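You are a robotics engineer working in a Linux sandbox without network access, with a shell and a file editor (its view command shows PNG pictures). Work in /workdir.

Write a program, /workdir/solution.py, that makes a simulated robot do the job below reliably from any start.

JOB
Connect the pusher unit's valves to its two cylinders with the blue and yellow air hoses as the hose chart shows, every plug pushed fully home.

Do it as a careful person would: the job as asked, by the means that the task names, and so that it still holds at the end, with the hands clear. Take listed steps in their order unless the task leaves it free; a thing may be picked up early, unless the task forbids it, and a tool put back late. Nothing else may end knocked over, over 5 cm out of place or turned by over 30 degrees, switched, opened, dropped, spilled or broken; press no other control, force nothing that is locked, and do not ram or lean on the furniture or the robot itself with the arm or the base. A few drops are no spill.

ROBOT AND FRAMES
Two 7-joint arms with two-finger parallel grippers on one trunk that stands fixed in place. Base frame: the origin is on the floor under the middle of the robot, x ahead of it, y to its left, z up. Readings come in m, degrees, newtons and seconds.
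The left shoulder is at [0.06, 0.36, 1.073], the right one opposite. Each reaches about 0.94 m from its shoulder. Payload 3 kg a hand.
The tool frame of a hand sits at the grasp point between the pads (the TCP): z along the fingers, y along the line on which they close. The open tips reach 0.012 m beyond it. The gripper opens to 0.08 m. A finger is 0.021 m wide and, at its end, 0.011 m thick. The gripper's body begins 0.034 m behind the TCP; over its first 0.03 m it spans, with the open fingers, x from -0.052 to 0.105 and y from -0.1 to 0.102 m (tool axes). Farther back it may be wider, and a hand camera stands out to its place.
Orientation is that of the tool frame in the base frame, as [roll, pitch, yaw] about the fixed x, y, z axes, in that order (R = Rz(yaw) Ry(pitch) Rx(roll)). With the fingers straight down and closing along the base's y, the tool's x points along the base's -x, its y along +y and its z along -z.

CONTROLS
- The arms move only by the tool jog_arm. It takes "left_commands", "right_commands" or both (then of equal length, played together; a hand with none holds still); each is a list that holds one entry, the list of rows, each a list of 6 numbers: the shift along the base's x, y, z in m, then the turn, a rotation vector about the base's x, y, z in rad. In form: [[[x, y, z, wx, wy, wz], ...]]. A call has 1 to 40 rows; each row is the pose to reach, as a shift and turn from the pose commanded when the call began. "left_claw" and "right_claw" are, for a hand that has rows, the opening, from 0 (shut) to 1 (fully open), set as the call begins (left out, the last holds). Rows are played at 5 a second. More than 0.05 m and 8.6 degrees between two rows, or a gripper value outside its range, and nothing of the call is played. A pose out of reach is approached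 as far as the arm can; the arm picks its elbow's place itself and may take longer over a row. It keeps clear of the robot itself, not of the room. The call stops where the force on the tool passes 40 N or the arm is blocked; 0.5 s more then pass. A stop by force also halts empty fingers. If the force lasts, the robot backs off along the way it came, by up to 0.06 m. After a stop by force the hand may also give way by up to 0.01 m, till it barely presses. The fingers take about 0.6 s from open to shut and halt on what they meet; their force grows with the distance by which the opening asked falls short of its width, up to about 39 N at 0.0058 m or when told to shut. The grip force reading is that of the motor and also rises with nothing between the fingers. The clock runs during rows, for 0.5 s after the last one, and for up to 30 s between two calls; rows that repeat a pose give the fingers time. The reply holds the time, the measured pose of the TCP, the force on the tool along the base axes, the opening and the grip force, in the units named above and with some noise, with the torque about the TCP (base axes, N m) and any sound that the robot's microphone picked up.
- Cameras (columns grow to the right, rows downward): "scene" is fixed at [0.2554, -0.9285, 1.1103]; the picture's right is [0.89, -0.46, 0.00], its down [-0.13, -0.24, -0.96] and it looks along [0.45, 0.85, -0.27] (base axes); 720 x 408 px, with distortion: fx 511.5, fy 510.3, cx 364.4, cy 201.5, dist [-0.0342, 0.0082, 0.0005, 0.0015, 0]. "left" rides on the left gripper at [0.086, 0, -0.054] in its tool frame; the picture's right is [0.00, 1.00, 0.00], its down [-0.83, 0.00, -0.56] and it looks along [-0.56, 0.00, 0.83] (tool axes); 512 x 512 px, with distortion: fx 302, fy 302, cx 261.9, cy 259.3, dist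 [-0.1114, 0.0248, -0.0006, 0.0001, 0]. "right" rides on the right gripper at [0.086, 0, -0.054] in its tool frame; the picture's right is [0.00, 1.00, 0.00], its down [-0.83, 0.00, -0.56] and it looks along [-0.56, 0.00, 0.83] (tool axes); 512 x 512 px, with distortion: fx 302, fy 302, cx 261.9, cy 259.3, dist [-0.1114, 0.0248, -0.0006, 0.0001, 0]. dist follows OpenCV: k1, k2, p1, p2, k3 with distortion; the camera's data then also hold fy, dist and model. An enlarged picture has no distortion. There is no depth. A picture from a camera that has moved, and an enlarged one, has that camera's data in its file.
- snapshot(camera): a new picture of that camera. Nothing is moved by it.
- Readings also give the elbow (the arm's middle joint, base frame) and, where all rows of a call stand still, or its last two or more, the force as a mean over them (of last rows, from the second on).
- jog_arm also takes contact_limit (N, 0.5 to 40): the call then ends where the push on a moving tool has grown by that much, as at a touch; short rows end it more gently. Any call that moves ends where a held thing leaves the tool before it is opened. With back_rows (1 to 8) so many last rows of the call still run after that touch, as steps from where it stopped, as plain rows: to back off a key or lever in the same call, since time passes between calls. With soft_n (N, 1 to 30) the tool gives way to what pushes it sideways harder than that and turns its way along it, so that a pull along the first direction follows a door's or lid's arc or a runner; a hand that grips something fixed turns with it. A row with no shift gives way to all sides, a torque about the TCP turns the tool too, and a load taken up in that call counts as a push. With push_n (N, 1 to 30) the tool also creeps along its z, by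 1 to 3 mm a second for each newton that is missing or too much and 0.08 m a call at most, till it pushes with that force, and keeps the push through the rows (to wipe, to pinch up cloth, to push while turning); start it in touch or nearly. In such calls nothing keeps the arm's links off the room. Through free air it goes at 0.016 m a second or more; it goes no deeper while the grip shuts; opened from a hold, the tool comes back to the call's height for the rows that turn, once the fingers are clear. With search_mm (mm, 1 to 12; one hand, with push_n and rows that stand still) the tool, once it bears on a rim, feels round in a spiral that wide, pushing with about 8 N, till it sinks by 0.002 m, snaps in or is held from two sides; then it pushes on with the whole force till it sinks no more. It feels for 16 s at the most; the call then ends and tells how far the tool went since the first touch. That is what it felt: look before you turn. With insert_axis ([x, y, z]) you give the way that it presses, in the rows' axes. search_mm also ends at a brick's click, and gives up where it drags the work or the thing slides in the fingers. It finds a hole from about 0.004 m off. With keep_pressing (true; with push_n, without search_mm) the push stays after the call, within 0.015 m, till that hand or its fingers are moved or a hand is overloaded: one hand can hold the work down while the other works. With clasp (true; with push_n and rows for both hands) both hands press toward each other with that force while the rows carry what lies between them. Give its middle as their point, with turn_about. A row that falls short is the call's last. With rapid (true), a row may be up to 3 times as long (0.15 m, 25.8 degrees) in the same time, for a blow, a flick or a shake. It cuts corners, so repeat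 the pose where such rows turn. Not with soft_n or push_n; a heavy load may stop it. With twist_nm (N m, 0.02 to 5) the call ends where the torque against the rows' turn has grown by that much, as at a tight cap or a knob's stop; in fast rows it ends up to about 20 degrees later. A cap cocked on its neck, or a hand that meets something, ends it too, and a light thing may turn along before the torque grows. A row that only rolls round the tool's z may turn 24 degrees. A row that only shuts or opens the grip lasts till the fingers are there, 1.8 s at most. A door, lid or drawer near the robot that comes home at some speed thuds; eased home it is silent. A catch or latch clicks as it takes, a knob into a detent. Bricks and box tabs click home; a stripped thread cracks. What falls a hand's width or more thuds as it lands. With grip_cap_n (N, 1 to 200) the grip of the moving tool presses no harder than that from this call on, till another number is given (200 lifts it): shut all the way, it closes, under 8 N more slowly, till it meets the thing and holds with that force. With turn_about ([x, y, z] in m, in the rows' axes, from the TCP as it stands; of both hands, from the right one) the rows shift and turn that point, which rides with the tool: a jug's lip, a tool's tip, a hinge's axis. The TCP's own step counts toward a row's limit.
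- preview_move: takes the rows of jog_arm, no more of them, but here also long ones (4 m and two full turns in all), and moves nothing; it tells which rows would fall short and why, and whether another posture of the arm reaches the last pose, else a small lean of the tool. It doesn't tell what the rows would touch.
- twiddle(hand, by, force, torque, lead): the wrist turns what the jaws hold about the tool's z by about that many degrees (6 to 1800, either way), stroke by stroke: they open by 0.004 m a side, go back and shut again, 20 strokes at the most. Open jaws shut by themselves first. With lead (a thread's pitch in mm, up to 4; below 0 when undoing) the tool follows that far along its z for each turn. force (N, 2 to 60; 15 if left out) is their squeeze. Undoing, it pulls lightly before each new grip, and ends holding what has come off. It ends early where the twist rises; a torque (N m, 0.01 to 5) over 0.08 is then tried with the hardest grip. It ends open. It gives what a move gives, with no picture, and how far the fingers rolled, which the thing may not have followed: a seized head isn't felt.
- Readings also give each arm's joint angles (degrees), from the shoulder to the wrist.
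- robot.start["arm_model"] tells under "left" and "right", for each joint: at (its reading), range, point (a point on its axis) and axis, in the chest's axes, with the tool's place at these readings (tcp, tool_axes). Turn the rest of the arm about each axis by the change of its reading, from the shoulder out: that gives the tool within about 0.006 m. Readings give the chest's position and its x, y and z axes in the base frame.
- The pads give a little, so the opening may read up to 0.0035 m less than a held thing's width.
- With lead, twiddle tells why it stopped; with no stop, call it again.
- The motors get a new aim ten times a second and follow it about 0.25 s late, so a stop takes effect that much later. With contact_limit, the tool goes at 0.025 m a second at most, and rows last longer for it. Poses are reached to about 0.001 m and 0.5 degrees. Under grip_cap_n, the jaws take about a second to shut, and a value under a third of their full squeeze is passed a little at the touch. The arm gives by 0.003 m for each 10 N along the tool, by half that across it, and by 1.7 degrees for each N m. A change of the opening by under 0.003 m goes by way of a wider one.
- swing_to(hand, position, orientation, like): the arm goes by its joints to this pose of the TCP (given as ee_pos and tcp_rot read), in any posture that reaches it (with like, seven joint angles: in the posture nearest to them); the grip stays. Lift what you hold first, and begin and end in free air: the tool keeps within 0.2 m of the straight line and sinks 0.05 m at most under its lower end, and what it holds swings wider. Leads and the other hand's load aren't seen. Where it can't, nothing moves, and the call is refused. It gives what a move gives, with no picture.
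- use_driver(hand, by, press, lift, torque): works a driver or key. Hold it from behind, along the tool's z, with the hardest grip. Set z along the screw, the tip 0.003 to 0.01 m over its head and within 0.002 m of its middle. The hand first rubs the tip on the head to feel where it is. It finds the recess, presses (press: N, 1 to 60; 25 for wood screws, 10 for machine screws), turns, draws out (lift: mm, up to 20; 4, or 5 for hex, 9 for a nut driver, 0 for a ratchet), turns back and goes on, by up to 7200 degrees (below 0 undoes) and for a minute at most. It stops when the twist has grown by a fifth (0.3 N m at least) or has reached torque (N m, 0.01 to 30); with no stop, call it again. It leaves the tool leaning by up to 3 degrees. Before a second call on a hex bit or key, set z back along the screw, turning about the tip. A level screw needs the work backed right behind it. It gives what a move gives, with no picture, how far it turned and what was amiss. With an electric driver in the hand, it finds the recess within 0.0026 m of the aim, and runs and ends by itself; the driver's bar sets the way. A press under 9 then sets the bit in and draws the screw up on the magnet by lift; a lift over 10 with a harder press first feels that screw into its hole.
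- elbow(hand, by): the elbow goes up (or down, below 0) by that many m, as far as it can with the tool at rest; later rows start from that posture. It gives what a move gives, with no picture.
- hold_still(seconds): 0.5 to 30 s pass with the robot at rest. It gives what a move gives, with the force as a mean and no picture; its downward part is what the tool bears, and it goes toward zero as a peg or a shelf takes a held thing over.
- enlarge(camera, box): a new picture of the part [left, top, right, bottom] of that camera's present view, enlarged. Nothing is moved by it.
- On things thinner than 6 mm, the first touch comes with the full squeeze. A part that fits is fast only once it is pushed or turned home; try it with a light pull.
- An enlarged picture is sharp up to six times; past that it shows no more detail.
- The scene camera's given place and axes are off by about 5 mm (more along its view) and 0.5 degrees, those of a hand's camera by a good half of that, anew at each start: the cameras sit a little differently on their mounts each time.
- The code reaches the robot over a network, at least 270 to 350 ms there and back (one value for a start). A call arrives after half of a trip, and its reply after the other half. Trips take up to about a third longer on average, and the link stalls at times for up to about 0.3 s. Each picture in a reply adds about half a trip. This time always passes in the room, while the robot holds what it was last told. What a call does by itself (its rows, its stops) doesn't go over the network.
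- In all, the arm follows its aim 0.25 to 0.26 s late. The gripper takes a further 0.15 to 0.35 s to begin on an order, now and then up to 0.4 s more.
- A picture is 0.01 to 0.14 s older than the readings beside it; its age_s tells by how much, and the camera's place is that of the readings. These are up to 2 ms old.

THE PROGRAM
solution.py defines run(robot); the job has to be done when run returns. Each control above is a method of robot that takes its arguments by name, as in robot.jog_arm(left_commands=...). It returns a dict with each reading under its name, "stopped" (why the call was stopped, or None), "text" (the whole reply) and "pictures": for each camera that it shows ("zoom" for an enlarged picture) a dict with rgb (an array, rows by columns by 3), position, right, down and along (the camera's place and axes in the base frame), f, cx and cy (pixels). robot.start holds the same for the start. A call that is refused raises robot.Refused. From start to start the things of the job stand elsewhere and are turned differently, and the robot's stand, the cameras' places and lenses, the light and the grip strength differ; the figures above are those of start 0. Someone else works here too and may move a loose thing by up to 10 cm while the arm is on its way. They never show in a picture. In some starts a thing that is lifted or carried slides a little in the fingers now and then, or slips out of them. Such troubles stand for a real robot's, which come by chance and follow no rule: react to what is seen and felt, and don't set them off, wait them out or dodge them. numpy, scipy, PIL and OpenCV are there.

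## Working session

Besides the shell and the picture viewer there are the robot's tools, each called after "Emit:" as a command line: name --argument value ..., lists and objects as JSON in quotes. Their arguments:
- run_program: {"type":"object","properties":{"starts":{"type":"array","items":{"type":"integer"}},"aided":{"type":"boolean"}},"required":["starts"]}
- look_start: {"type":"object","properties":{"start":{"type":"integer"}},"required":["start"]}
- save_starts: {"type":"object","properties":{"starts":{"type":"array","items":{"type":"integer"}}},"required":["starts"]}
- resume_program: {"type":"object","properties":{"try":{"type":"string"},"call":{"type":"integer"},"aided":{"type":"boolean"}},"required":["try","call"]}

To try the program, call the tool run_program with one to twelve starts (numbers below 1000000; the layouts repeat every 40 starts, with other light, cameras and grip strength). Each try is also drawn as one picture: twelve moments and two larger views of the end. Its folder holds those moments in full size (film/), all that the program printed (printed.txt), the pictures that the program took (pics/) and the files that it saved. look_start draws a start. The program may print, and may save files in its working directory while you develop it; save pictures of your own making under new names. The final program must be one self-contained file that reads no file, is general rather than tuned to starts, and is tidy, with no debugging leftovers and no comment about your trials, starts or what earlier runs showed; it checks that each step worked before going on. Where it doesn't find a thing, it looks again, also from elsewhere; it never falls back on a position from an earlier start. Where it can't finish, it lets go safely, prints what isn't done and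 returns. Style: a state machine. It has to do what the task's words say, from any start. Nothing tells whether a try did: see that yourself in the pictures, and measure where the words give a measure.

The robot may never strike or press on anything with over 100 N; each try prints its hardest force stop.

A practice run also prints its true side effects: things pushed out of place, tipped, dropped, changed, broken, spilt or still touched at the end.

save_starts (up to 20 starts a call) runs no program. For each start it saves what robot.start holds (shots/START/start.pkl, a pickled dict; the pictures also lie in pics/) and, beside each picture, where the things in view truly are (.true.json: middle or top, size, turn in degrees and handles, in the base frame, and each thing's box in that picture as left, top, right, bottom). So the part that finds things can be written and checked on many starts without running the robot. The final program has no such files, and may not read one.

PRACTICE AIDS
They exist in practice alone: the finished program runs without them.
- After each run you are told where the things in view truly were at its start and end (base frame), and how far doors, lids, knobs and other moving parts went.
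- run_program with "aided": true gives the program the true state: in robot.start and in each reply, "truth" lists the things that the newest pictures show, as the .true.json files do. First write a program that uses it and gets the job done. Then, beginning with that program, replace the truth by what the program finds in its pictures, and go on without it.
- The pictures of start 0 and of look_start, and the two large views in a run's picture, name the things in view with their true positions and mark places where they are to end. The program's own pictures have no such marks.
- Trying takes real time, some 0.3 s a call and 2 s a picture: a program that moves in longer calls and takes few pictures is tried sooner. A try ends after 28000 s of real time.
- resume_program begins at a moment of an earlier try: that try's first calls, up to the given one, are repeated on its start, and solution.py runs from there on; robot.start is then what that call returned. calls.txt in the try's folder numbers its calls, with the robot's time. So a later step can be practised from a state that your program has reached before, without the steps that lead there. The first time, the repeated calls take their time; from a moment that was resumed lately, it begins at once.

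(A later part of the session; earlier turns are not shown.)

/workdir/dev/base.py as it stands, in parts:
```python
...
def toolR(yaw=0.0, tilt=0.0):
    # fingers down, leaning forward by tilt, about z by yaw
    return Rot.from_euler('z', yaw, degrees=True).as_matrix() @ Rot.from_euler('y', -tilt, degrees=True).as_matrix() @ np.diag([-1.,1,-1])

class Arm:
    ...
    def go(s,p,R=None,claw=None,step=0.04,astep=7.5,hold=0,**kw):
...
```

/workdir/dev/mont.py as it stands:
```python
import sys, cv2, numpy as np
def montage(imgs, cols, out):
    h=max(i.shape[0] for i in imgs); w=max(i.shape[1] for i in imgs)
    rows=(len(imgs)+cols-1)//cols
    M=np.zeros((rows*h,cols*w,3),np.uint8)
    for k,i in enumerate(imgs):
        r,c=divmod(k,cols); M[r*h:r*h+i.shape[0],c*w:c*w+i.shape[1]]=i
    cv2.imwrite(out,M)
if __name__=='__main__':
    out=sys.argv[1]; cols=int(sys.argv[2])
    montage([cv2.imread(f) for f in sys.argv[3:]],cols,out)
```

View /workdir/dev/m.png

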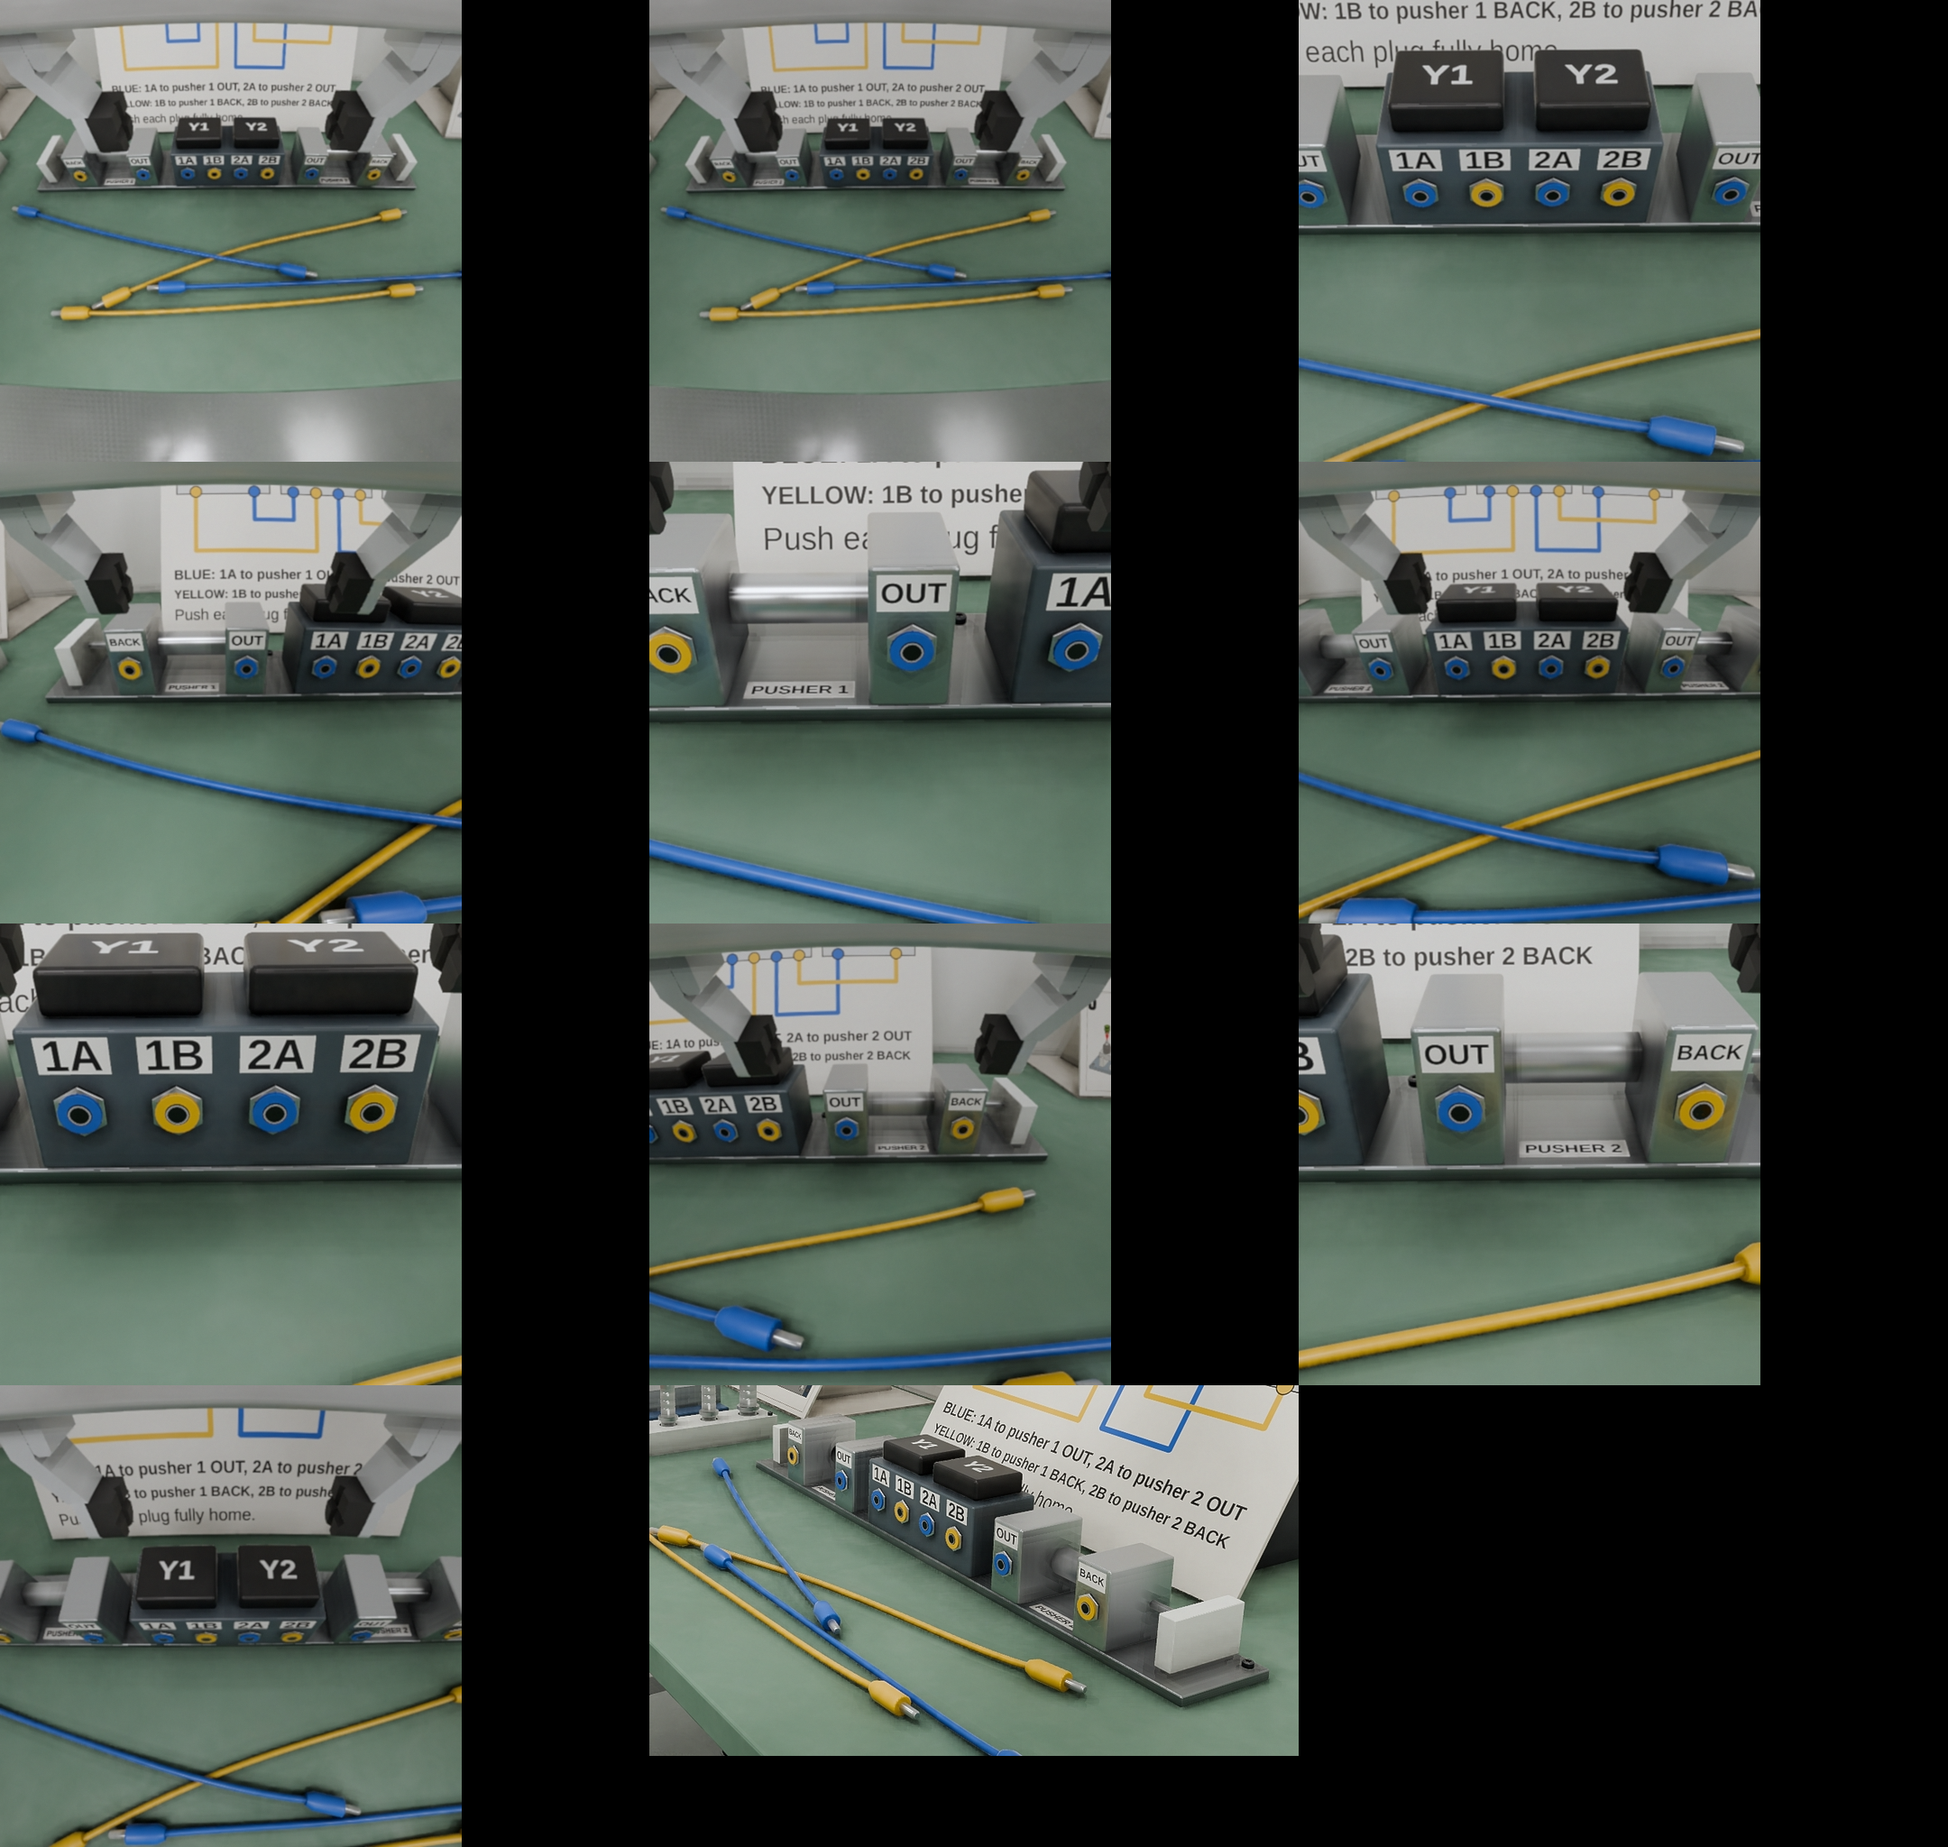

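```bash
cd /workdir; cat > dev/cam.py <<'E'
import numpy as np, cv2, json
class Cam:
    def __init__(s,p):
        s.pos=np.array(p['position'],float)
        M=np.array([p['right'],p['down'],p['along']],float)
        u,_,vt=np.linalg.svd(M); s.R=u@vt
        s.K=np.array([[p['f'],0,p['cx']],[0,p.get('fy',p['f']),p['cy']],[0,0,1.]])
        s.dist=np.array(p.get('dist',np.zeros(5)),float); s.rgb=p.get('rgb')
    def project(s,X):
        X=np.asarray(X,float); c=(X.reshape(-1,3)-s.pos)@s.R.T
        x,y=c[:,0]/c[:,2],c[:,1]/c[:,2]; r2=x*x+y*y
        k1,k2,p1,p2,k3=s.dist
        g=1+r2*(k1+r2*(k2+r2*k3))
        u=x*g+2*p1*x*y+p2*(r2+2*x*x); v=y*g+p1*(r2+2*y*y)+2*p2*x*y
        return np.stack([s.K[0,0]*u+s.K[0,2],s.K[1,1]*v+s.K[1,2]],-1).reshape(X.shape[:-1]+(2,))
    def rays(s,uv):
        uv=np.asarray(uv,float)
        n=cv2.undistortPointsIter(uv.reshape(-1,1,2),s.K,s.dist,None,None,(3,30,1e-9)).reshape(-1,2)
        d=np.c_[n,np.ones(len(n))]@s.R
        return (d/np.linalg.norm(d,axis=1,keepdims=True)).reshape(uv.shape[:-1]+(3,))
    def onplane(s,uv,p0,n):
        d=s.rays(uv); t=np.dot(np.array(p0)-s.pos,n)/(d@np.array(n,float))
        return s.pos+d*t[...,None]
def load(f):
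    p=json.load(open(f[:-4]+'.json')); p['rgb']=cv2.imread(f)[...,::-1].copy(); return Cam(p)
def tri(obs):
    A=np.zeros((3,3));b=np.zeros(3)
    for c,uv in obs:
        d=c.rays(np.array(uv,float)); M=np.eye(3)-np.outer(d,d); A+=M; b+=M@c.pos
    X=np.linalg.solve(A,b)
    return X,[np.round(c.project(X)-uv,1) for c,uv in obs]
def ortho(c,o,ex,ey,w,h,res):
    g=np.array(o)+np.arange(w)[None,:,None]*res*np.array(ex)+np.arange(h)[:,None,None]*res*np.array(ey)
    uv=c.project(g).astype(np.float32)
    return cv2.remap(c.rgb,uv[...,0],uv[...,1],cv2.INTER_CUBIC)
E
python3 - <<'E'
import sys,glob; sys.path.insert(0,'/workdir/dev')
from cam import *
from scipy import ndimage as ni
D='runs/004_start0/pics/'
res={}
for f in ['006_zoom','008_right','009_zoom','012_right','013_zoom','015_right','016_zoom','003_right']:
    c=load(D+f+'.png'); hsv=cv2.cvtColor(c.rgb,cv2.COLOR_RGB2HSV)
    out=[]
    for nm,lo,hi in [('y',15,32),('b',100,115)]:
        m=(hsv[...,0]>=lo)&(hsv[...,0]<=hi)&(hsv[...,1]>150)&(hsv[...,2]>70)
        fm=ni.binary_fill_holes(m); l,n=ni.label(fm)
        for k in range(1,n+1):
            a=(l==k); hole=a&~m
            if hole.sum()>0.12*a.sum() and a.sum()>40:
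                v,u=np.nonzero(hole); p=c.onplane(np.array([u.mean(),v.mean()]),[0,0,0.765],[0,0,1])
                out.append((round(p[1],2),nm,(u.mean(),v.mean()),a.sum(),hole.sum()))
    res[f]=(c,sorted(out))
    print(f,[(o[0],o[1],np.round(o[2],1),o[3],o[4]) for o in res[f][1]])
for y in np.arange(0.05,-0.42,-0.005):
    pass
allp=[(o[0],o[1],c,o[2]) for c,L in res.values() for o in L]
allp.sort(key=lambda t:-t[0]); groups=[]
for a in allp:
    for g in groups:
        if g[0][1]==a[1] and abs(g[0][0]-a[0])<0.025: g.append(a); break
    else: groups.append([a])
for g in groups:
    if len(g)>1:
        X,e=tri([(a[2],a[3]) for a in g]); print(g[0][1],np.round(X,4),np.abs(e).max(),len(g))
E
```

```text
006_zoom [(np.float64(-0.3), 'b', array([ 32.2, 295.4]), np.int64(691), np.int64(198)), (np.float64(-0.24), 'y', array([156.5, 294.6]), np.int64(720), np.int64(188)), (np.float64(-0.2), 'b', array([229.6, 294.3]), np.int64(710), np.int64(196)), (np.float64(-0.16), 'y', array([303.2, 293.7]), np.int64(714), np.int64(196)), (np.float64(-0.12), 'b', array([376.4, 293.4]), np.int64(714), np.int64(198)), (np.float64(-0.06), 'b', array([500.8, 292.6]), np.int64(615), np.int64(202))]
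008_right [(np.float64(-0.25), 'y', array([ 11.9, 281.8]), np.int64(323), np.int64(55)), (np.float64(-0.21), 'b', array([ 55.6, 281.6]), np.int64(340), np.int64(87)), (np.float64(-0.17), 'y', array([102.1, 281.9]), np.int64(380), np.int64(75)), (np.float64(-0.13), 'b', array([150.8, 281.8]), np.int64(379), np.int64(103)), (np.float64(-0.11), 'b', array([83.3,  8.4]), np.int64(2899), np.int64(420)), (np.float64(-0.07), 'b', array([238.1, 281.2]), np.int64(395), np.int64(114)), (np.float64(0.03), 'y', array([367.8, 279.7]), np.int64(387), np.int64(100))]
009_zoom [(np.float64(-0.13), 'b', array([ 37.3, 301.2]), np.int64(1710), np.int64(477)), (np.float64(-0.07), 'b', array([220.2, 299.6]), np.int64(1701), np.int64(475)), (np.float64(0.03), 'y', array([490.4, 297.2]), np.int64(1645), np.int64(472))]
012_right [(np.float64(-0.31), 'b', array([ 95.4, 281.8]), np.int64(344), np.int64(100)), (np.float64(-0.24), 'y', array([179.5, 281.7]), np.int64(401), np.int64(92)), (np.float64(-0.2), 'b', array([231.3, 281.4]), np.int64(392), np.int64(109)), (np.float64(-0.16), 'y', array([284.2, 280.9]), np.int64(417), np.int64(101)), (np.float64(-0.12), 'b', array([336.1, 280.4]), np.int64(397), np.int64(110)), (np.float64(-0.06), 'b', array([421.1, 279.2]), np.int64(374), np.int64(103))]
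013_zoom [(np.float64(-0.24), 'y', array([ 98.3, 300.9]), np.int64(1727), np.int64(462)), (np.float64(-0.2), 'b', array([206.6, 300. ]), np.int64(1721), np.int64(481)), (np.float64(-0.16), 'y', array([315., 299.]), np.int64(1734), np.int64(466)), (np.float64(-0.12), 'b', array([423.4, 298.2]), np.int64(1724), np.int64(480))]
015_right [(np.float64(-0.39), 'y', array([163.7, 282.5]), np.int64(411), np.int64(91)), (np.float64(-0.29), 'b', array([292.8, 281.6]), np.int64(379), np.int64(112)), (np.float64(-0.23), 'y', array([379.3, 280.4]), np.int64(397), np.int64(88)), (np.float64(-0.19), 'b', array([427.8, 279.6]), np.int64(363), np.int64(94)), (np.float64(-0.15), 'y', array([473.8, 279. ]), np.int64(352), np.int64(64))]
016_zoom [(np.float64(-0.39), 'y', array([ 64.2, 302.7]), np.int64(1721), np.int64(452)), (np.float64(-0.29), 'b', array([332.4, 300.5]), np.int64(1674), np.int64(467))]
003_right [(np.float64(-0.3), 'b', array([165.4, 317.8]), np.int64(103), np.int64(16)), (np.float64(-0.2), 'b', array([244.3, 318.4]), np.int64(119), np.int64(16))]
y [ 0.5261 -0.0893  0.942 ] 0.0 2
b [ 0.7976 -0.0655  0.774 ] 2.6 4
b [ 0.7089 -0.1194  0.8202] 251.2 6
y [ 0.7986 -0.1623  0.7737] 2.1 5
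b [ 0.7985 -0.1984  0.7739] 1.8 6
y [ 0.799  -0.2343  0.7741] 2.2 5
b [ 0.7987 -0.2953  0.7739] 1.6 5
y [ 0.8038 -0.3872  0.7714] 0.2 2
```

```bash
cd /workdir; python3 - <<'E'
import sys,glob; sys.path.insert(0,'/workdir/dev')
from cam import *
from mont import montage
D='runs/004_start0/pics/'
def grid(im,x0,dx,y0,dy,res,st=0.01):
    im=im[...,::-1].copy()
    n=int(round(st/res))
    for k in range(0,im.shape[1],n):
        cv2.line(im,(k,0),(k,8),(0,0,255),1)
        if (k//n)%2==0: cv2.putText(im,'%.3f'%(x0+dx*k*res),(k,20),0,0.4,(0,0,255),1)
    for k in range(0,im.shape[0],n):
        cv2.line(im,(0,k),(im.shape[1],k),(0,0,255),1) if False else cv2.line(im,(0,k),(12,k),(0,0,255),1)
        cv2.putText(im,'%.3f'%(y0+dy*k*res),(14,k+4),0,0.4,(0,0,255),1)
    return im
res=0.0002
a=grid(ortho(load(D+'013_zoom.png'),[0.802,-0.09,0.84],[0,-1,0],[0,0,-1],900,500,res),-0.09,-1,0.84,-1,res)
res=0.0001
b=grid(ortho(load(D+'006_zoom.png'),[0.69,-0.22,0.747],[0,-1,0],[-1,0,0],900,500,res),-0.22,-1,0.69,-1,res)
c=grid(ortho(load(D+'015_right.png'),[0.77,-0.36,0.747],[0,-1,0],[-1,0,0],900,500,res),-0.36,-1,0.77,-1,res)
res=0.0002
d=grid(ortho(load(D+'020_zoom.png'),[0.76,-0.252,0.84],[1,0,0],[0,0,-1],900,500,res),0.76,1,0.84,-1,res)
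montage([a,b,c,d],2,'dev/m.png')
# corner triangulation
c1=load(D+'013_zoom.png'); c2=load(D+'006_zoom.png'); c3=load(D+'019_right.png')
s=2160/1979
def f(u,v,col,row): return np.array([511-(u*s-col*720),511-(v*s-row*512)])
print('Y1 front top left',tri([(c1,f(36,985,0,2)),(c2,f(1412,100,2,0)),(c3,f(139,1615,0,3))]))
print('Y1 back top left',tri([(c1,f(68,948,0,2)),(c2,f(1419,52,2,0)),(c3,f(144,1571,0,3))]))
print('valve block front top left',tri([(c1,f(14,1048,0,2)),(c2,f(1399,147,2,0)),(c3,f(132,1644,0,3))]))
c4=load(D+'016_zoom.png')
print('OUT2 front top left',tri([(c4,f(1435,1047,2,2)),(c2,f(1732,145,2,0)),(c3,f(345,1647,0,3))]))
print('chart bottom right',tri([(load(D+'015_right.png'),f(948,1112,1,2)),(c3,f(415,1561,0,3))]))
E
```

```text
Y1 front top left (array([ 0.81792811, -0.11520295,  0.8208977 ]), [array([-3.1, -1. ]), array([-0.7,  0.4]), array([ 2. , -0.2])])
Y1 back top left (array([ 0.85379326, -0.11634252,  0.82396259]), [array([ 4. , -1.1]), array([-2.4,  1.3]), array([-0.4, -0.2])])
valve block front top left (array([ 0.80286016, -0.10783234,  0.80449791]), [array([-0.5, -1.1]), array([-0.8,  0.7]), array([ 0.8, -0.2])])
OUT2 front top left (array([ 0.80680963, -0.27461241,  0.79978976]), [array([15.1, -9.3]), array([ 3.2, -4.2]), array([-9.8,  6.1])])
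chart bottom right (array([ 0.92776583, -0.39139668,  0.74870291]), [array([-2.3,  2.4]), array([ 3.2, -2. ])])
```

View /workdir/dev/m.png

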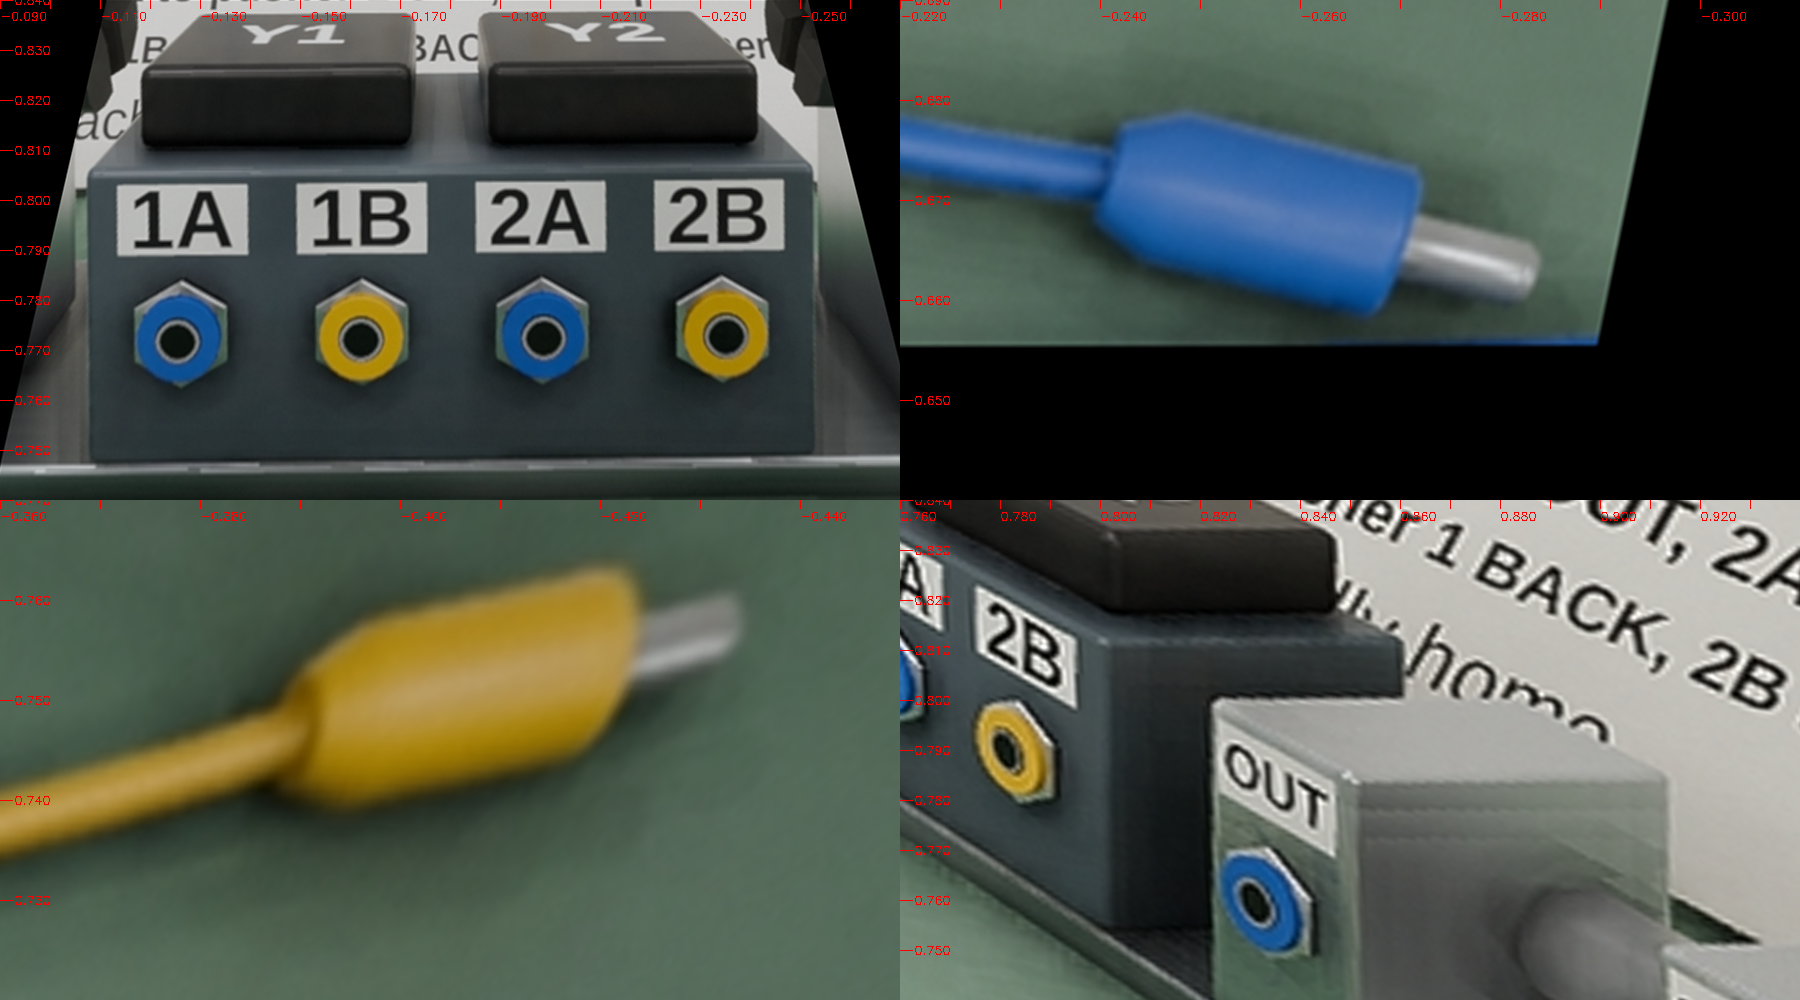

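```bash
cd /workdir; cat dev/base.py dev/cam.py > solution.py; cat >> solution.py <<'E'
def zoom(robot,camera,pic,X,half):
    c=Cam(pic); uv=c.project(np.array(X)); h,w=c.rgb.shape[:2]
    hw=half*w/h
    return robot.enlarge(camera=camera,box=[int(uv[0]-hw),int(uv[1]-half),int(uv[0]+hw),int(uv[1]+half)])
def run(robot):
    sc=robot.start['pictures']['scene']
    R=Arm(robot,'right'); L=Arm(robot,'left')
    r=L.go([0.45,0.25,1.05])
    p=np.array([0.6,-0.35,1.0]); d=p-sc['position']; az=np.degrees(np.arctan2(d[1],d[0]))
    R.go(p,toolR(az-90,0),hold=3)
    zoom(robot,'scene',sc,p+[-0.02,0,0.04],70)
    R.go(p,toolR(az,0),claw=0.3,hold=3)
    zoom(robot,'scene',sc,p+[0,0,0.04],70)
    tilt=12
    c=np.array([0.664,-0.474,0.747]); h=np.array([0,-1.,0])
    g=c-0.007*h; g[2]=0.740+0.0155
    R.go(g+[0,0,0.05],toolR(-90,tilt),claw=0.4,hold=2)
    robot.snapshot(camera='right')
    r=R.go(g,step=0.01,hold=2)
    robot.snapshot(camera='right')
    zoom(robot,'scene',sc,g+[0,0,0.01],40)
    r=R.go(g,claw=0,hold=5); print(r['text'])
    robot.snapshot(camera='right')
    R.go(g+[0,0,0.04],step=0.01)
    port=np.array([0.799,-0.2953,0.774]); off=g[2]-0.747
    home=port+[-0.015,0,off]
    R.go(home+[-0.04,0,0.01],toolR(0,tilt),step=0.015,astep=5)
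    R.go(home+[-0.02,0,0.0],step=0.01,hold=2)
    robot.snapshot(camera='right'); robot.snapshot(camera='scene')
    robot.enlarge(camera='right',box=[200,300,330,430])
    zoom(robot,'scene',sc,home,40)
    for k in range(1,13):
        r=R.go(home+[-0.02+0.002*k,0,0],hold=2,contact_limit=25)
        print(r['text'].split('\n')[0], [l for l in r['text'].split('\n') if 'ound' in l or 'lick' in l])
        if r['stopped']: break
    print(r['text'])
    zoom(robot,'scene',sc,home,40)
    robot.snapshot(camera='right')
E
```

```text
(no output)
```

Emit:
run_program --starts '[1]'

```text
start 1: the program ran to its end; ended at 51 s after 33 calls; force stops 0; side effects: air hose2 b is still touched; picture: runs/005_start1/film.png
truly, at the start (base frame, m): blue air hose middle [0.571, -0.194, 0.743]; blue hose plug middle [0.571, -0.002, 0.747], turned -180.0 degrees; blue hose plug middle [0.573, -0.386, 0.747], turned 0.0 degrees; yellow air hose middle [0.741, -0.094, 0.743]; yellow hose plug middle [0.745, 0.098, 0.747], turned 179.0 degrees; yellow hose plug middle [0.733, -0.285, 0.747], turned -4.0 degrees; blue air hose middle [0.664, -0.282, 0.743]; blue hose plug middle [0.666, -0.09, 0.747], turned 180.0 degrees; blue hose plug middle [0.664, -0.474, 0.747], turned 0.0 degrees; yellow air hose middle [0.734, -0.166, 0.745]; yellow hose plug middle [0.775, 0.021, 0.747], turned 166.0 degrees; yellow hose plug middle [0.717, -0.356, 0.747], turned -1.0 degrees; guide pillar middle [0.7, 0.225, 0.784], turned 0.0 degrees; cavity insert middle [0.62, 0.315, 0.752], turned 6.0 degrees; guide pillar middle [0.75, 0.225, 0.784], turned 0.0 degrees
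truly, at the end (base frame, m): blue air hose middle [0.571, -0.194, 0.743]; blue hose plug middle [0.571, -0.002, 0.747], turned -180.0 degrees; blue hose plug middle [0.573, -0.386, 0.747], turned 0.0 degrees; yellow air hose middle [0.741, -0.094, 0.743]; yellow hose plug middle [0.745, 0.098, 0.747], turned 179.0 degrees; yellow hose plug middle [0.733, -0.285, 0.747], turned -4.0 degrees; blue air hose middle [0.663, -0.198, 0.751]; blue hose plug middle [0.667, -0.029, 0.747], turned -27.0 degrees; blue hose plug middle [0.787, -0.295, 0.775], turned 99.0 degrees; yellow air hose middle [0.734, -0.166, 0.745]; yellow hose plug middle [0.775, 0.021, 0.747], turned 166.0 degrees; yellow hose plug middle [0.717, -0.356, 0.747], turned -1.0 degrees; bronze filter middle [0.805, -0.62, 0.757], turned 0.0 degrees; bronze filter middle [0.755, -0.62, 0.757], turned 0.0 degrees; bronze filter middle [0.705, -0.62, 0.757], turned 0.0 degrees; cavity insert middle [0.62, 0.315, 0.752], turned 6.0 degrees
0.2953  0.7825] -> [0.7702, -0.2951, 0.783] [-179.8, 12.1, -180.0] F [-0.1, 0.1, 0.5] w 0.0127 stop None pics [] clock 36.3 real 1.2
clock: 36.3 []
right go [ 0.772  -0.2953  0.7825] -> [0.7713, -0.2953, 0.7828] [-179.9, 12.0, -179.9] F [-2.4, 1.7, 0.9] w 0.0127 stop None pics [] clock 37.8 real 1.2
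clock: 37.8 []
right go [ 0.774  -0.2953  0.7825] -> [0.7729, -0.2951, 0.7828] [-179.9, 12.2, -179.9] F [-2.5, 1.6, 2.4] w 0.0127 stop None pics [] clock 39.2 real 1.0
clock: 39.2 []
right go [ 0.776  -0.2953  0.7825] -> [0.775, -0.2951, 0.783] [-179.8, 12.0, -180.0] F [-4.6, 1.3, 0.5] w 0.0127 stop None pics [] clock 40.7 real 1.0
clock: 40.7 []
right go [ 0.778  -0.2953  0.7825] -> [0.7762, -0.2949, 0.7827] [-179.8, 12.0, -179.9] F [-8.0, 1.4, 3.3] w 0.0127 stop None pics [] clock 42.1 real 1.1
clock: 42.1 []
right go [ 0.78   -0.2953  0.7825] -> [0.7772, -0.2952, 0.783] [-179.8, 11.9, -179.9] F [-9.9, 1.5, 4.4] w 0.0127 stop None pics [] clock 43.6 real 1.2
clock: 43.6 []
right go [ 0.782  -0.2953  0.7825] -> [0.7793, -0.2953, 0.7828] [-180.0, 12.2, -179.7] F [-11.0, 0.3, 3.4] w 0.0127 stop None pics [] clock 45.0 real 1.0
clock: 45.0 []
right go [ 0.784  -0.2953  0.7825] -> [0.7801, -0.2954, 0.7826] [179.9, 12.5, -179.2] F [-19.3, -1.5, 4.4] w 0.0127 stop None pics [] clock 46.5 real 1.0
clock: 46.5 []
right go [ 0.786  -0.2953  0.7825] -> [0.7807, -0.2955, 0.7826] [179.9, 12.8, -178.9] F [-21.4, -1.2, 6.6] w 0.0127 stop None pics [] clock 48.0 real 1.0
clock: 48.0 []
right go [ 0.788  -0.2953  0.7825] -> [0.7811, -0.2957, 0.7826] [179.9, 12.9, -178.5] F [-26.3, -1.8, 6.5] w 0.0127 stop None pics [] clock 49.5 real 1.3
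clock: 49.5 []
clock: 49.5
left_ee_pos: [0.4495, 0.2509, 1.0493]
left_tcp_rot: [-180.0, 0.0, 180.0]
left_wrist_force: [0.4, 0.6, 0.4]
left_mean force: [0.07, 0.07, 0.06]
left_torque: [-0.01, 0.02, 0.0]
left_width: 0.0799
left_grip_force: 0.1
left_joint angles: [15.3, -23.4, 0.3, 146.4, 0.2, 57.0, 15.5]
left_elbow: [0.0118, 0.3739, 1.3964]
right_ee_pos: [0.7811, -0.2957, 0.7826]
right_tcp_rot: [179.9, 12.9, -178.5]
right_wrist_force: [-26.3, -1.8, 6.5]
right_mean force: [-26.52, -1.78, 5.61]
right_torque: [0.22, -0.72, 0.81]
right_width: 0.0127
right_grip_force: 26.0
right_joint angles: [-5.5, 50.0, 11.4, 92.7, -19.5, 26.2, 16.1]
right_elbow: [0.3517, -0.3747, 1.2135]
right joints allow a turn about the tool's z of: [140.0, -250.0]
chest position: [-0.0007, 0.0001, 1.0728]
chest axes: [[1.0, 0.0, 0.0008], [0.0, 1.0, 0.0], [-0.0008, 0.0, 1.0]]
```

```bash
cd /workdir; cat > dev/show.py <<'E'
import sys,glob,os; sys.path.insert(0,'/workdir/dev')
from mont import *
d=sys.argv[1]; cols=int(sys.argv[2]); sel=sys.argv[3:]
fs=sorted(glob.glob(d+'/pics/*.png'))
fs=[f for f in fs if not os.path.basename(f).startswith('000')]
if sel:
    keep=[]
    for s in sel:
        a,_,b=s.partition('-'); b=b or a
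        keep+=[f for f in fs if int(a)<=int(os.path.basename(f).split('_')[0])<=int(b)]
    fs=keep
ims=[]
for f in fs:
    i=cv2.imread(f)
    if i.shape[0]==512 and i.shape[1]==512: i=i[::-1,::-1].copy()
    elif i.shape[1]>600: i=cv2.resize(i,None,fx=600/i.shape[1],fy=600/i.shape[1],interpolation=cv2.INTER_AREA)
    cv2.putText(i,os.path.basename(f)[:-4],(5,20),0,0.6,(0,0,255),2); ims.append(i)
montage(ims,cols,'/workdir/dev/m.png')
E
python3 dev/show.py runs/005_start1 3; grep go runs/005_start1/printed.txt | head -14; grep -i -E "click|sound|hear" runs/005_start1/printed.txt
```

```text
left go [0.45 0.25 1.05] -> [0.4497, 0.2512, 1.0492] [-179.8, 0.1, 179.9] F [0.0, 0.4, 0.5] w 0.0799 stop None pics [] clock 1.7 real 0.7
right go [ 0.6  -0.35  1.  ] -> [0.6001, -0.3496, 0.9992] [179.8, 0.2, 129.8] F [-0.1, -0.4, -0.6] w 0.0802 stop None pics [] clock 4.7 real 1.0
right go [ 0.6  -0.35  1.  ] -> [0.6001, -0.351, 0.9991] [-179.8, 0.1, -140.3] F [-0.1, 0.5, -0.6] w 0.024 stop None pics [] clock 9.0 real 1.5
right go [ 0.664  -0.467   0.8055] -> [0.6638, -0.4661, 0.8068] [-180.0, 11.9, 90.0] F [0.1, 0.6, -0.5] w 0.0321 stop None pics [] clock 14.6 real 1.9
right go [ 0.664  -0.467   0.7555] -> [0.6629, -0.468, 0.7546] [-179.9, 11.9, 90.1] F [-0.5, 0.0, -0.1] w 0.0321 stop None pics [] clock 17.6 real 1.1
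right go [ 0.664  -0.467   0.7555] -> [0.6629, -0.468, 0.7546] [-179.9, 11.9, 90.1] F [-0.5, -0.2, 0.7] w 0.0127 stop None pics [] clock 21.0 real 1.3
right go [ 0.664  -0.467   0.7955] -> [0.6636, -0.467, 0.7958] [-179.9, 11.9, 90.1] F [-0.2, 0.6, -1.5] w 0.0127 stop None pics [] clock 23.4 real 1.8
right go [ 0.744  -0.2953  0.7925] -> [0.7417, -0.2957, 0.793] [-179.8, 12.1, -180.0] F [0.5, -0.9, 0.8] w 0.0127 stop None pics [] clock 27.9 real 3.7
right go [ 0.764  -0.2953  0.7825] -> [0.7627, -0.2959, 0.7822] [-179.8, 12.1, -180.0] F [0.7, -0.2, 0.1] w 0.0127 stop None pics [] clock 29.8 real 1.9
right go [ 0.766  -0.2953  0.7825] -> [0.7655, -0.2959, 0.7817] [-179.8, 12.1, -180.0] F [-0.3, 0.6, 0.0] w 0.0127 stop None pics [] clock 33.5 real 1.1
right go [ 0.768  -0.2953  0.7825] -> [0.7676, -0.2952, 0.7816] [-179.8, 12.1, -180.0] F [0.1, -0.4, 0.1] w 0.0127 stop None pics [] clock 34.9 real 1.0
right go [ 0.77   -0.2953  0.7825] -> [0.7702, -0.2951, 0.783] [-179.8, 12.1, -180.0] F [-0.1, 0.1, 0.5] w 0.0127 stop None pics [] clock 36.3 real 1.2
right go [ 0.772  -0.2953  0.7825] -> [0.7713, -0.2953, 0.7828] [-179.9, 12.0, -179.9] F [-2.4, 1.7, 0.9] w 0.0127 stop None pics [] clock 37.8 real 1.2
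right go [ 0.774  -0.2953  0.7825] -> [0.7729, -0.2951, 0.7828] [-179.9, 12.2, -179.9] F [-2.5, 1.6, 2.4] w 0.0127 stop None pics [] clock 39.2 real 1.0
```

View /workdir/dev/m.png

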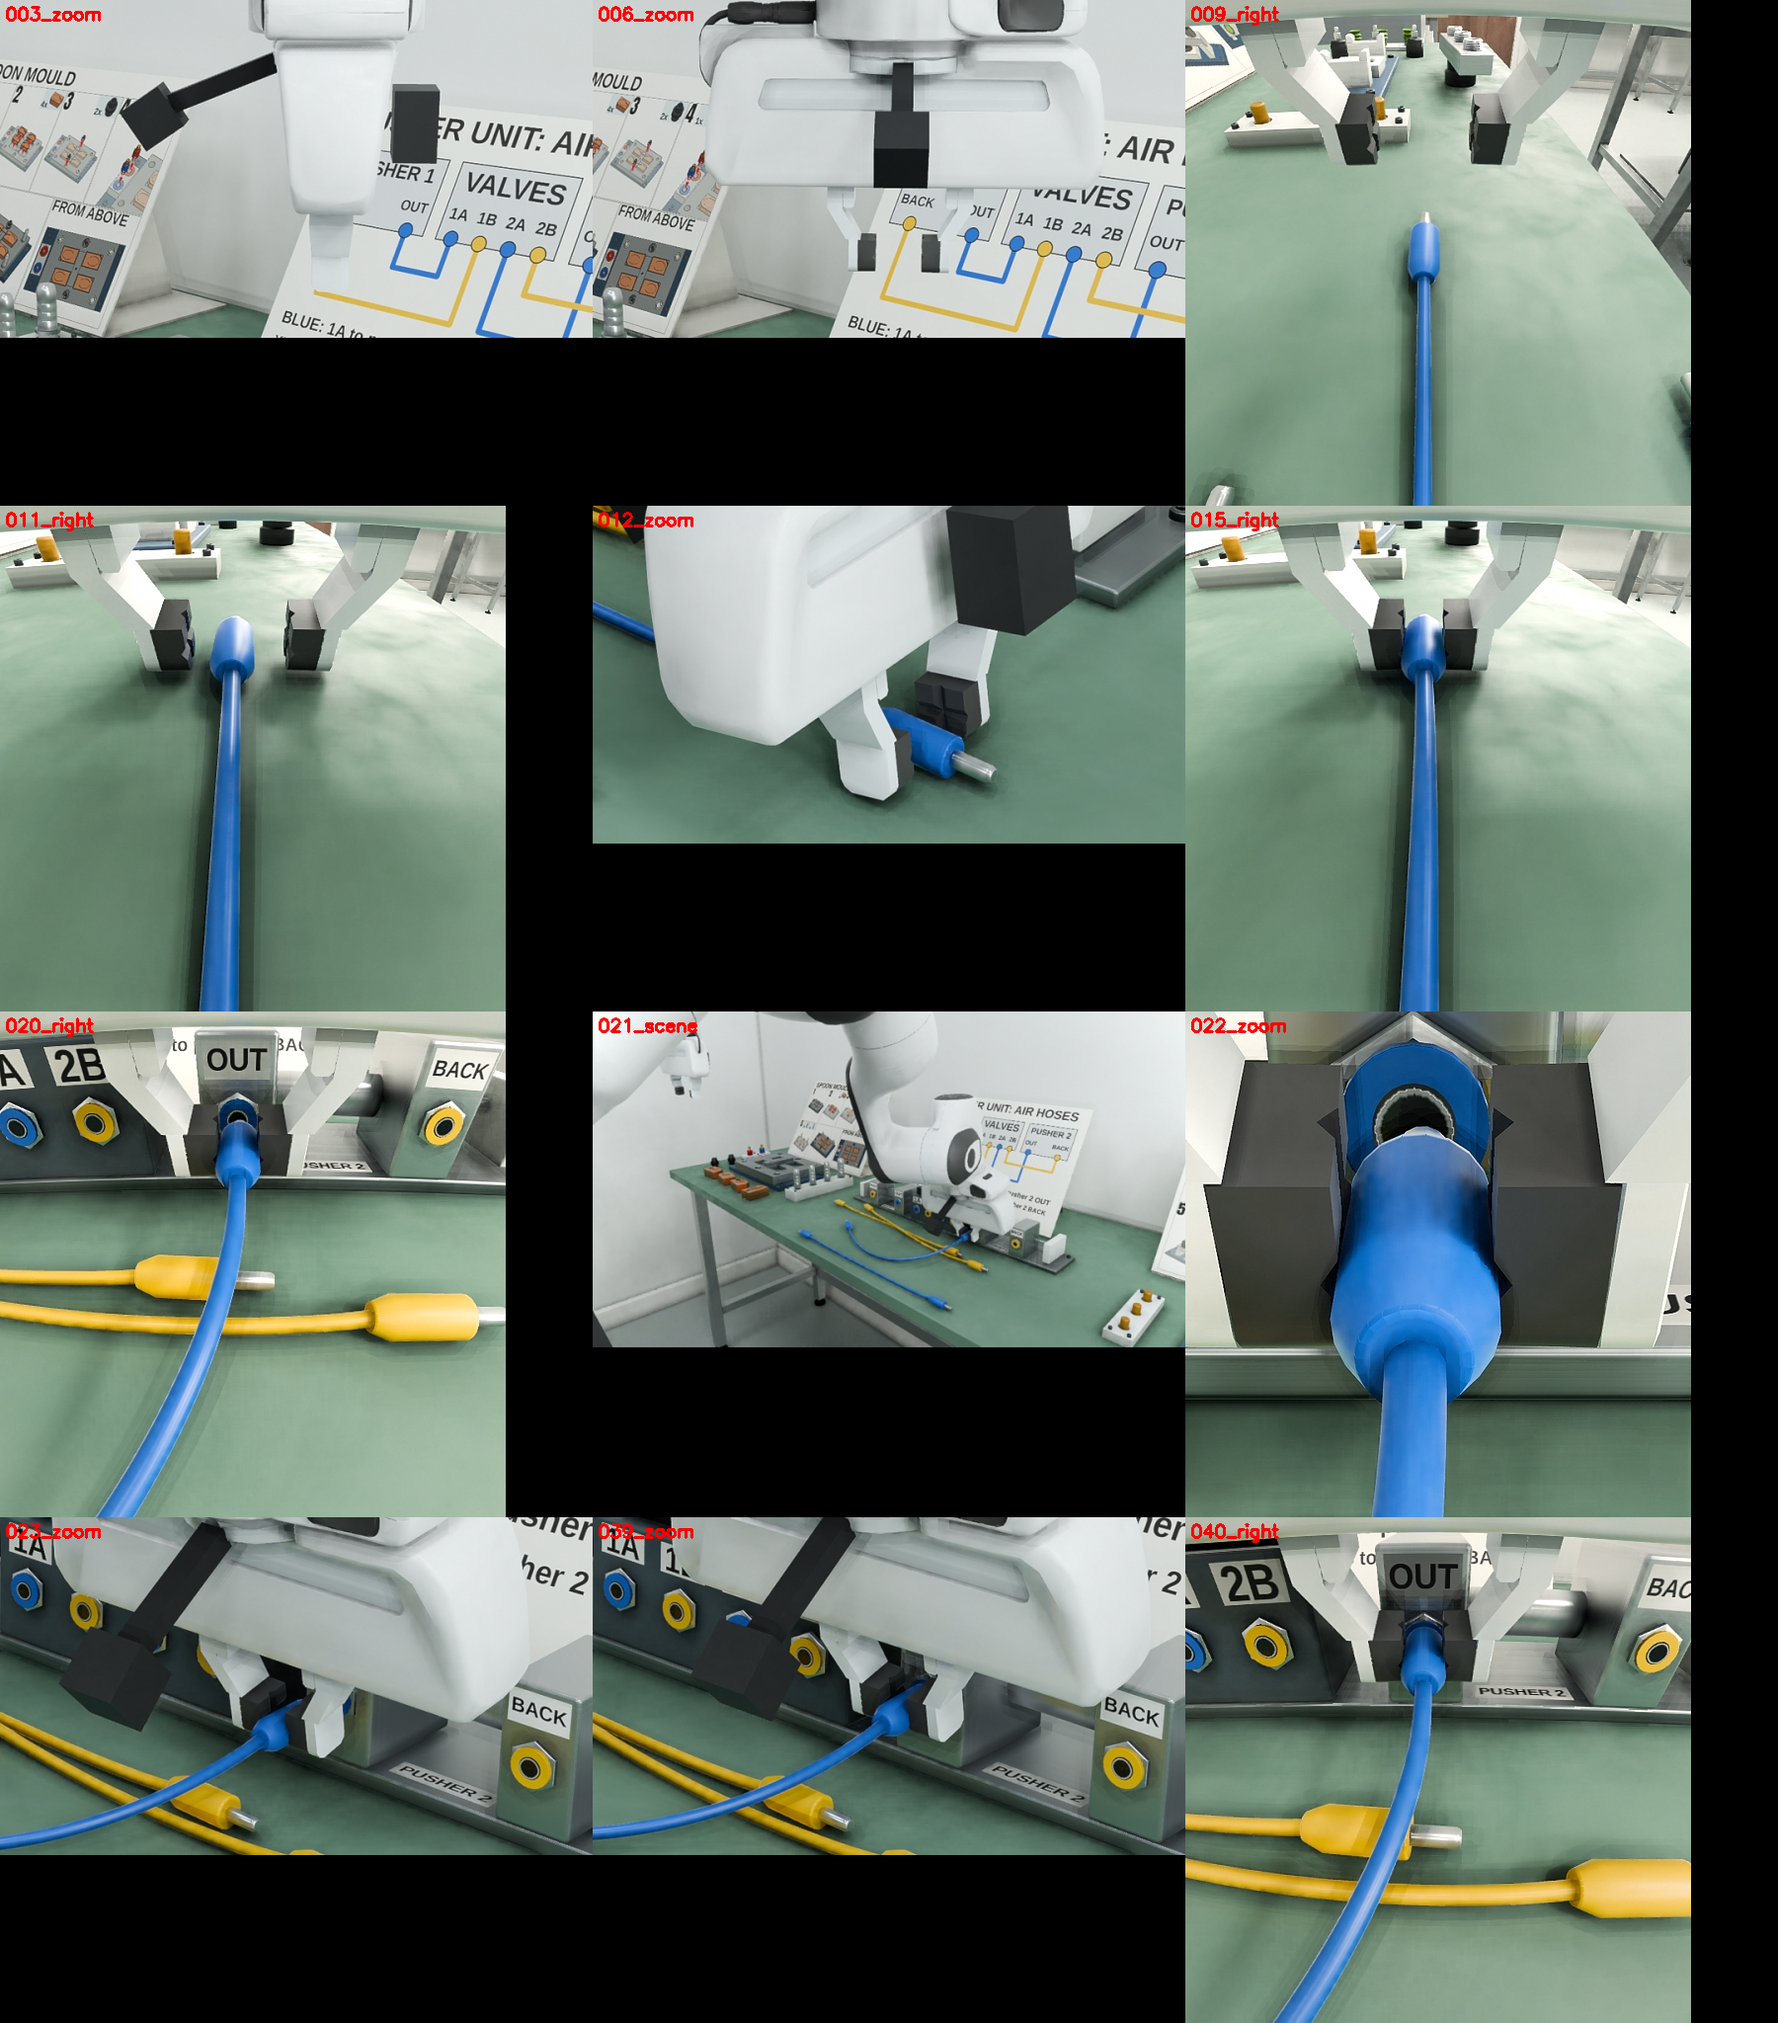

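```bash
cd /workdir; cat dev/base.py dev/cam.py > solution.py; cat >> solution.py <<'E'
def run(robot):
    sc=robot.start['pictures']['scene']
    R=Arm(robot,'right'); L=Arm(robot,'left')
    r=L.go([0.45,0.25,1.05])
    R.go([0.74,-0.2953,0.9],toolR(0,12),claw=0.28)
    for y in [-0.2953,-0.1984]:
      for tilt,z in [(0,0.780),(12,0.7825),(18,0.7835),(22,0.784)]:
        R.go([0.755,y,z],toolR(0,tilt),step=0.02,hold=1)
        r=R.go([0.80,y,z],step=0.0015,contact_limit=6)
        F=np.array(r['right_wrist_force']); T=np.array(r['right_torque'])
        print('   ==',y,tilt,r['right_ee_pos'],F,T,r['stopped'])
        r=robot.hold_still(seconds=1)
        F=np.array(r['right_wrist_force']); T=np.array(r['right_torque'])
        print('   ==',r['right_ee_pos'],F,T,np.round(np.cross(F,T)/F.dot(F),3))
        R.p=np.array(r['right_ee_pos'])
        R.go([0.755,y,z],step=0.02)
E
```

```text
(no output)
```

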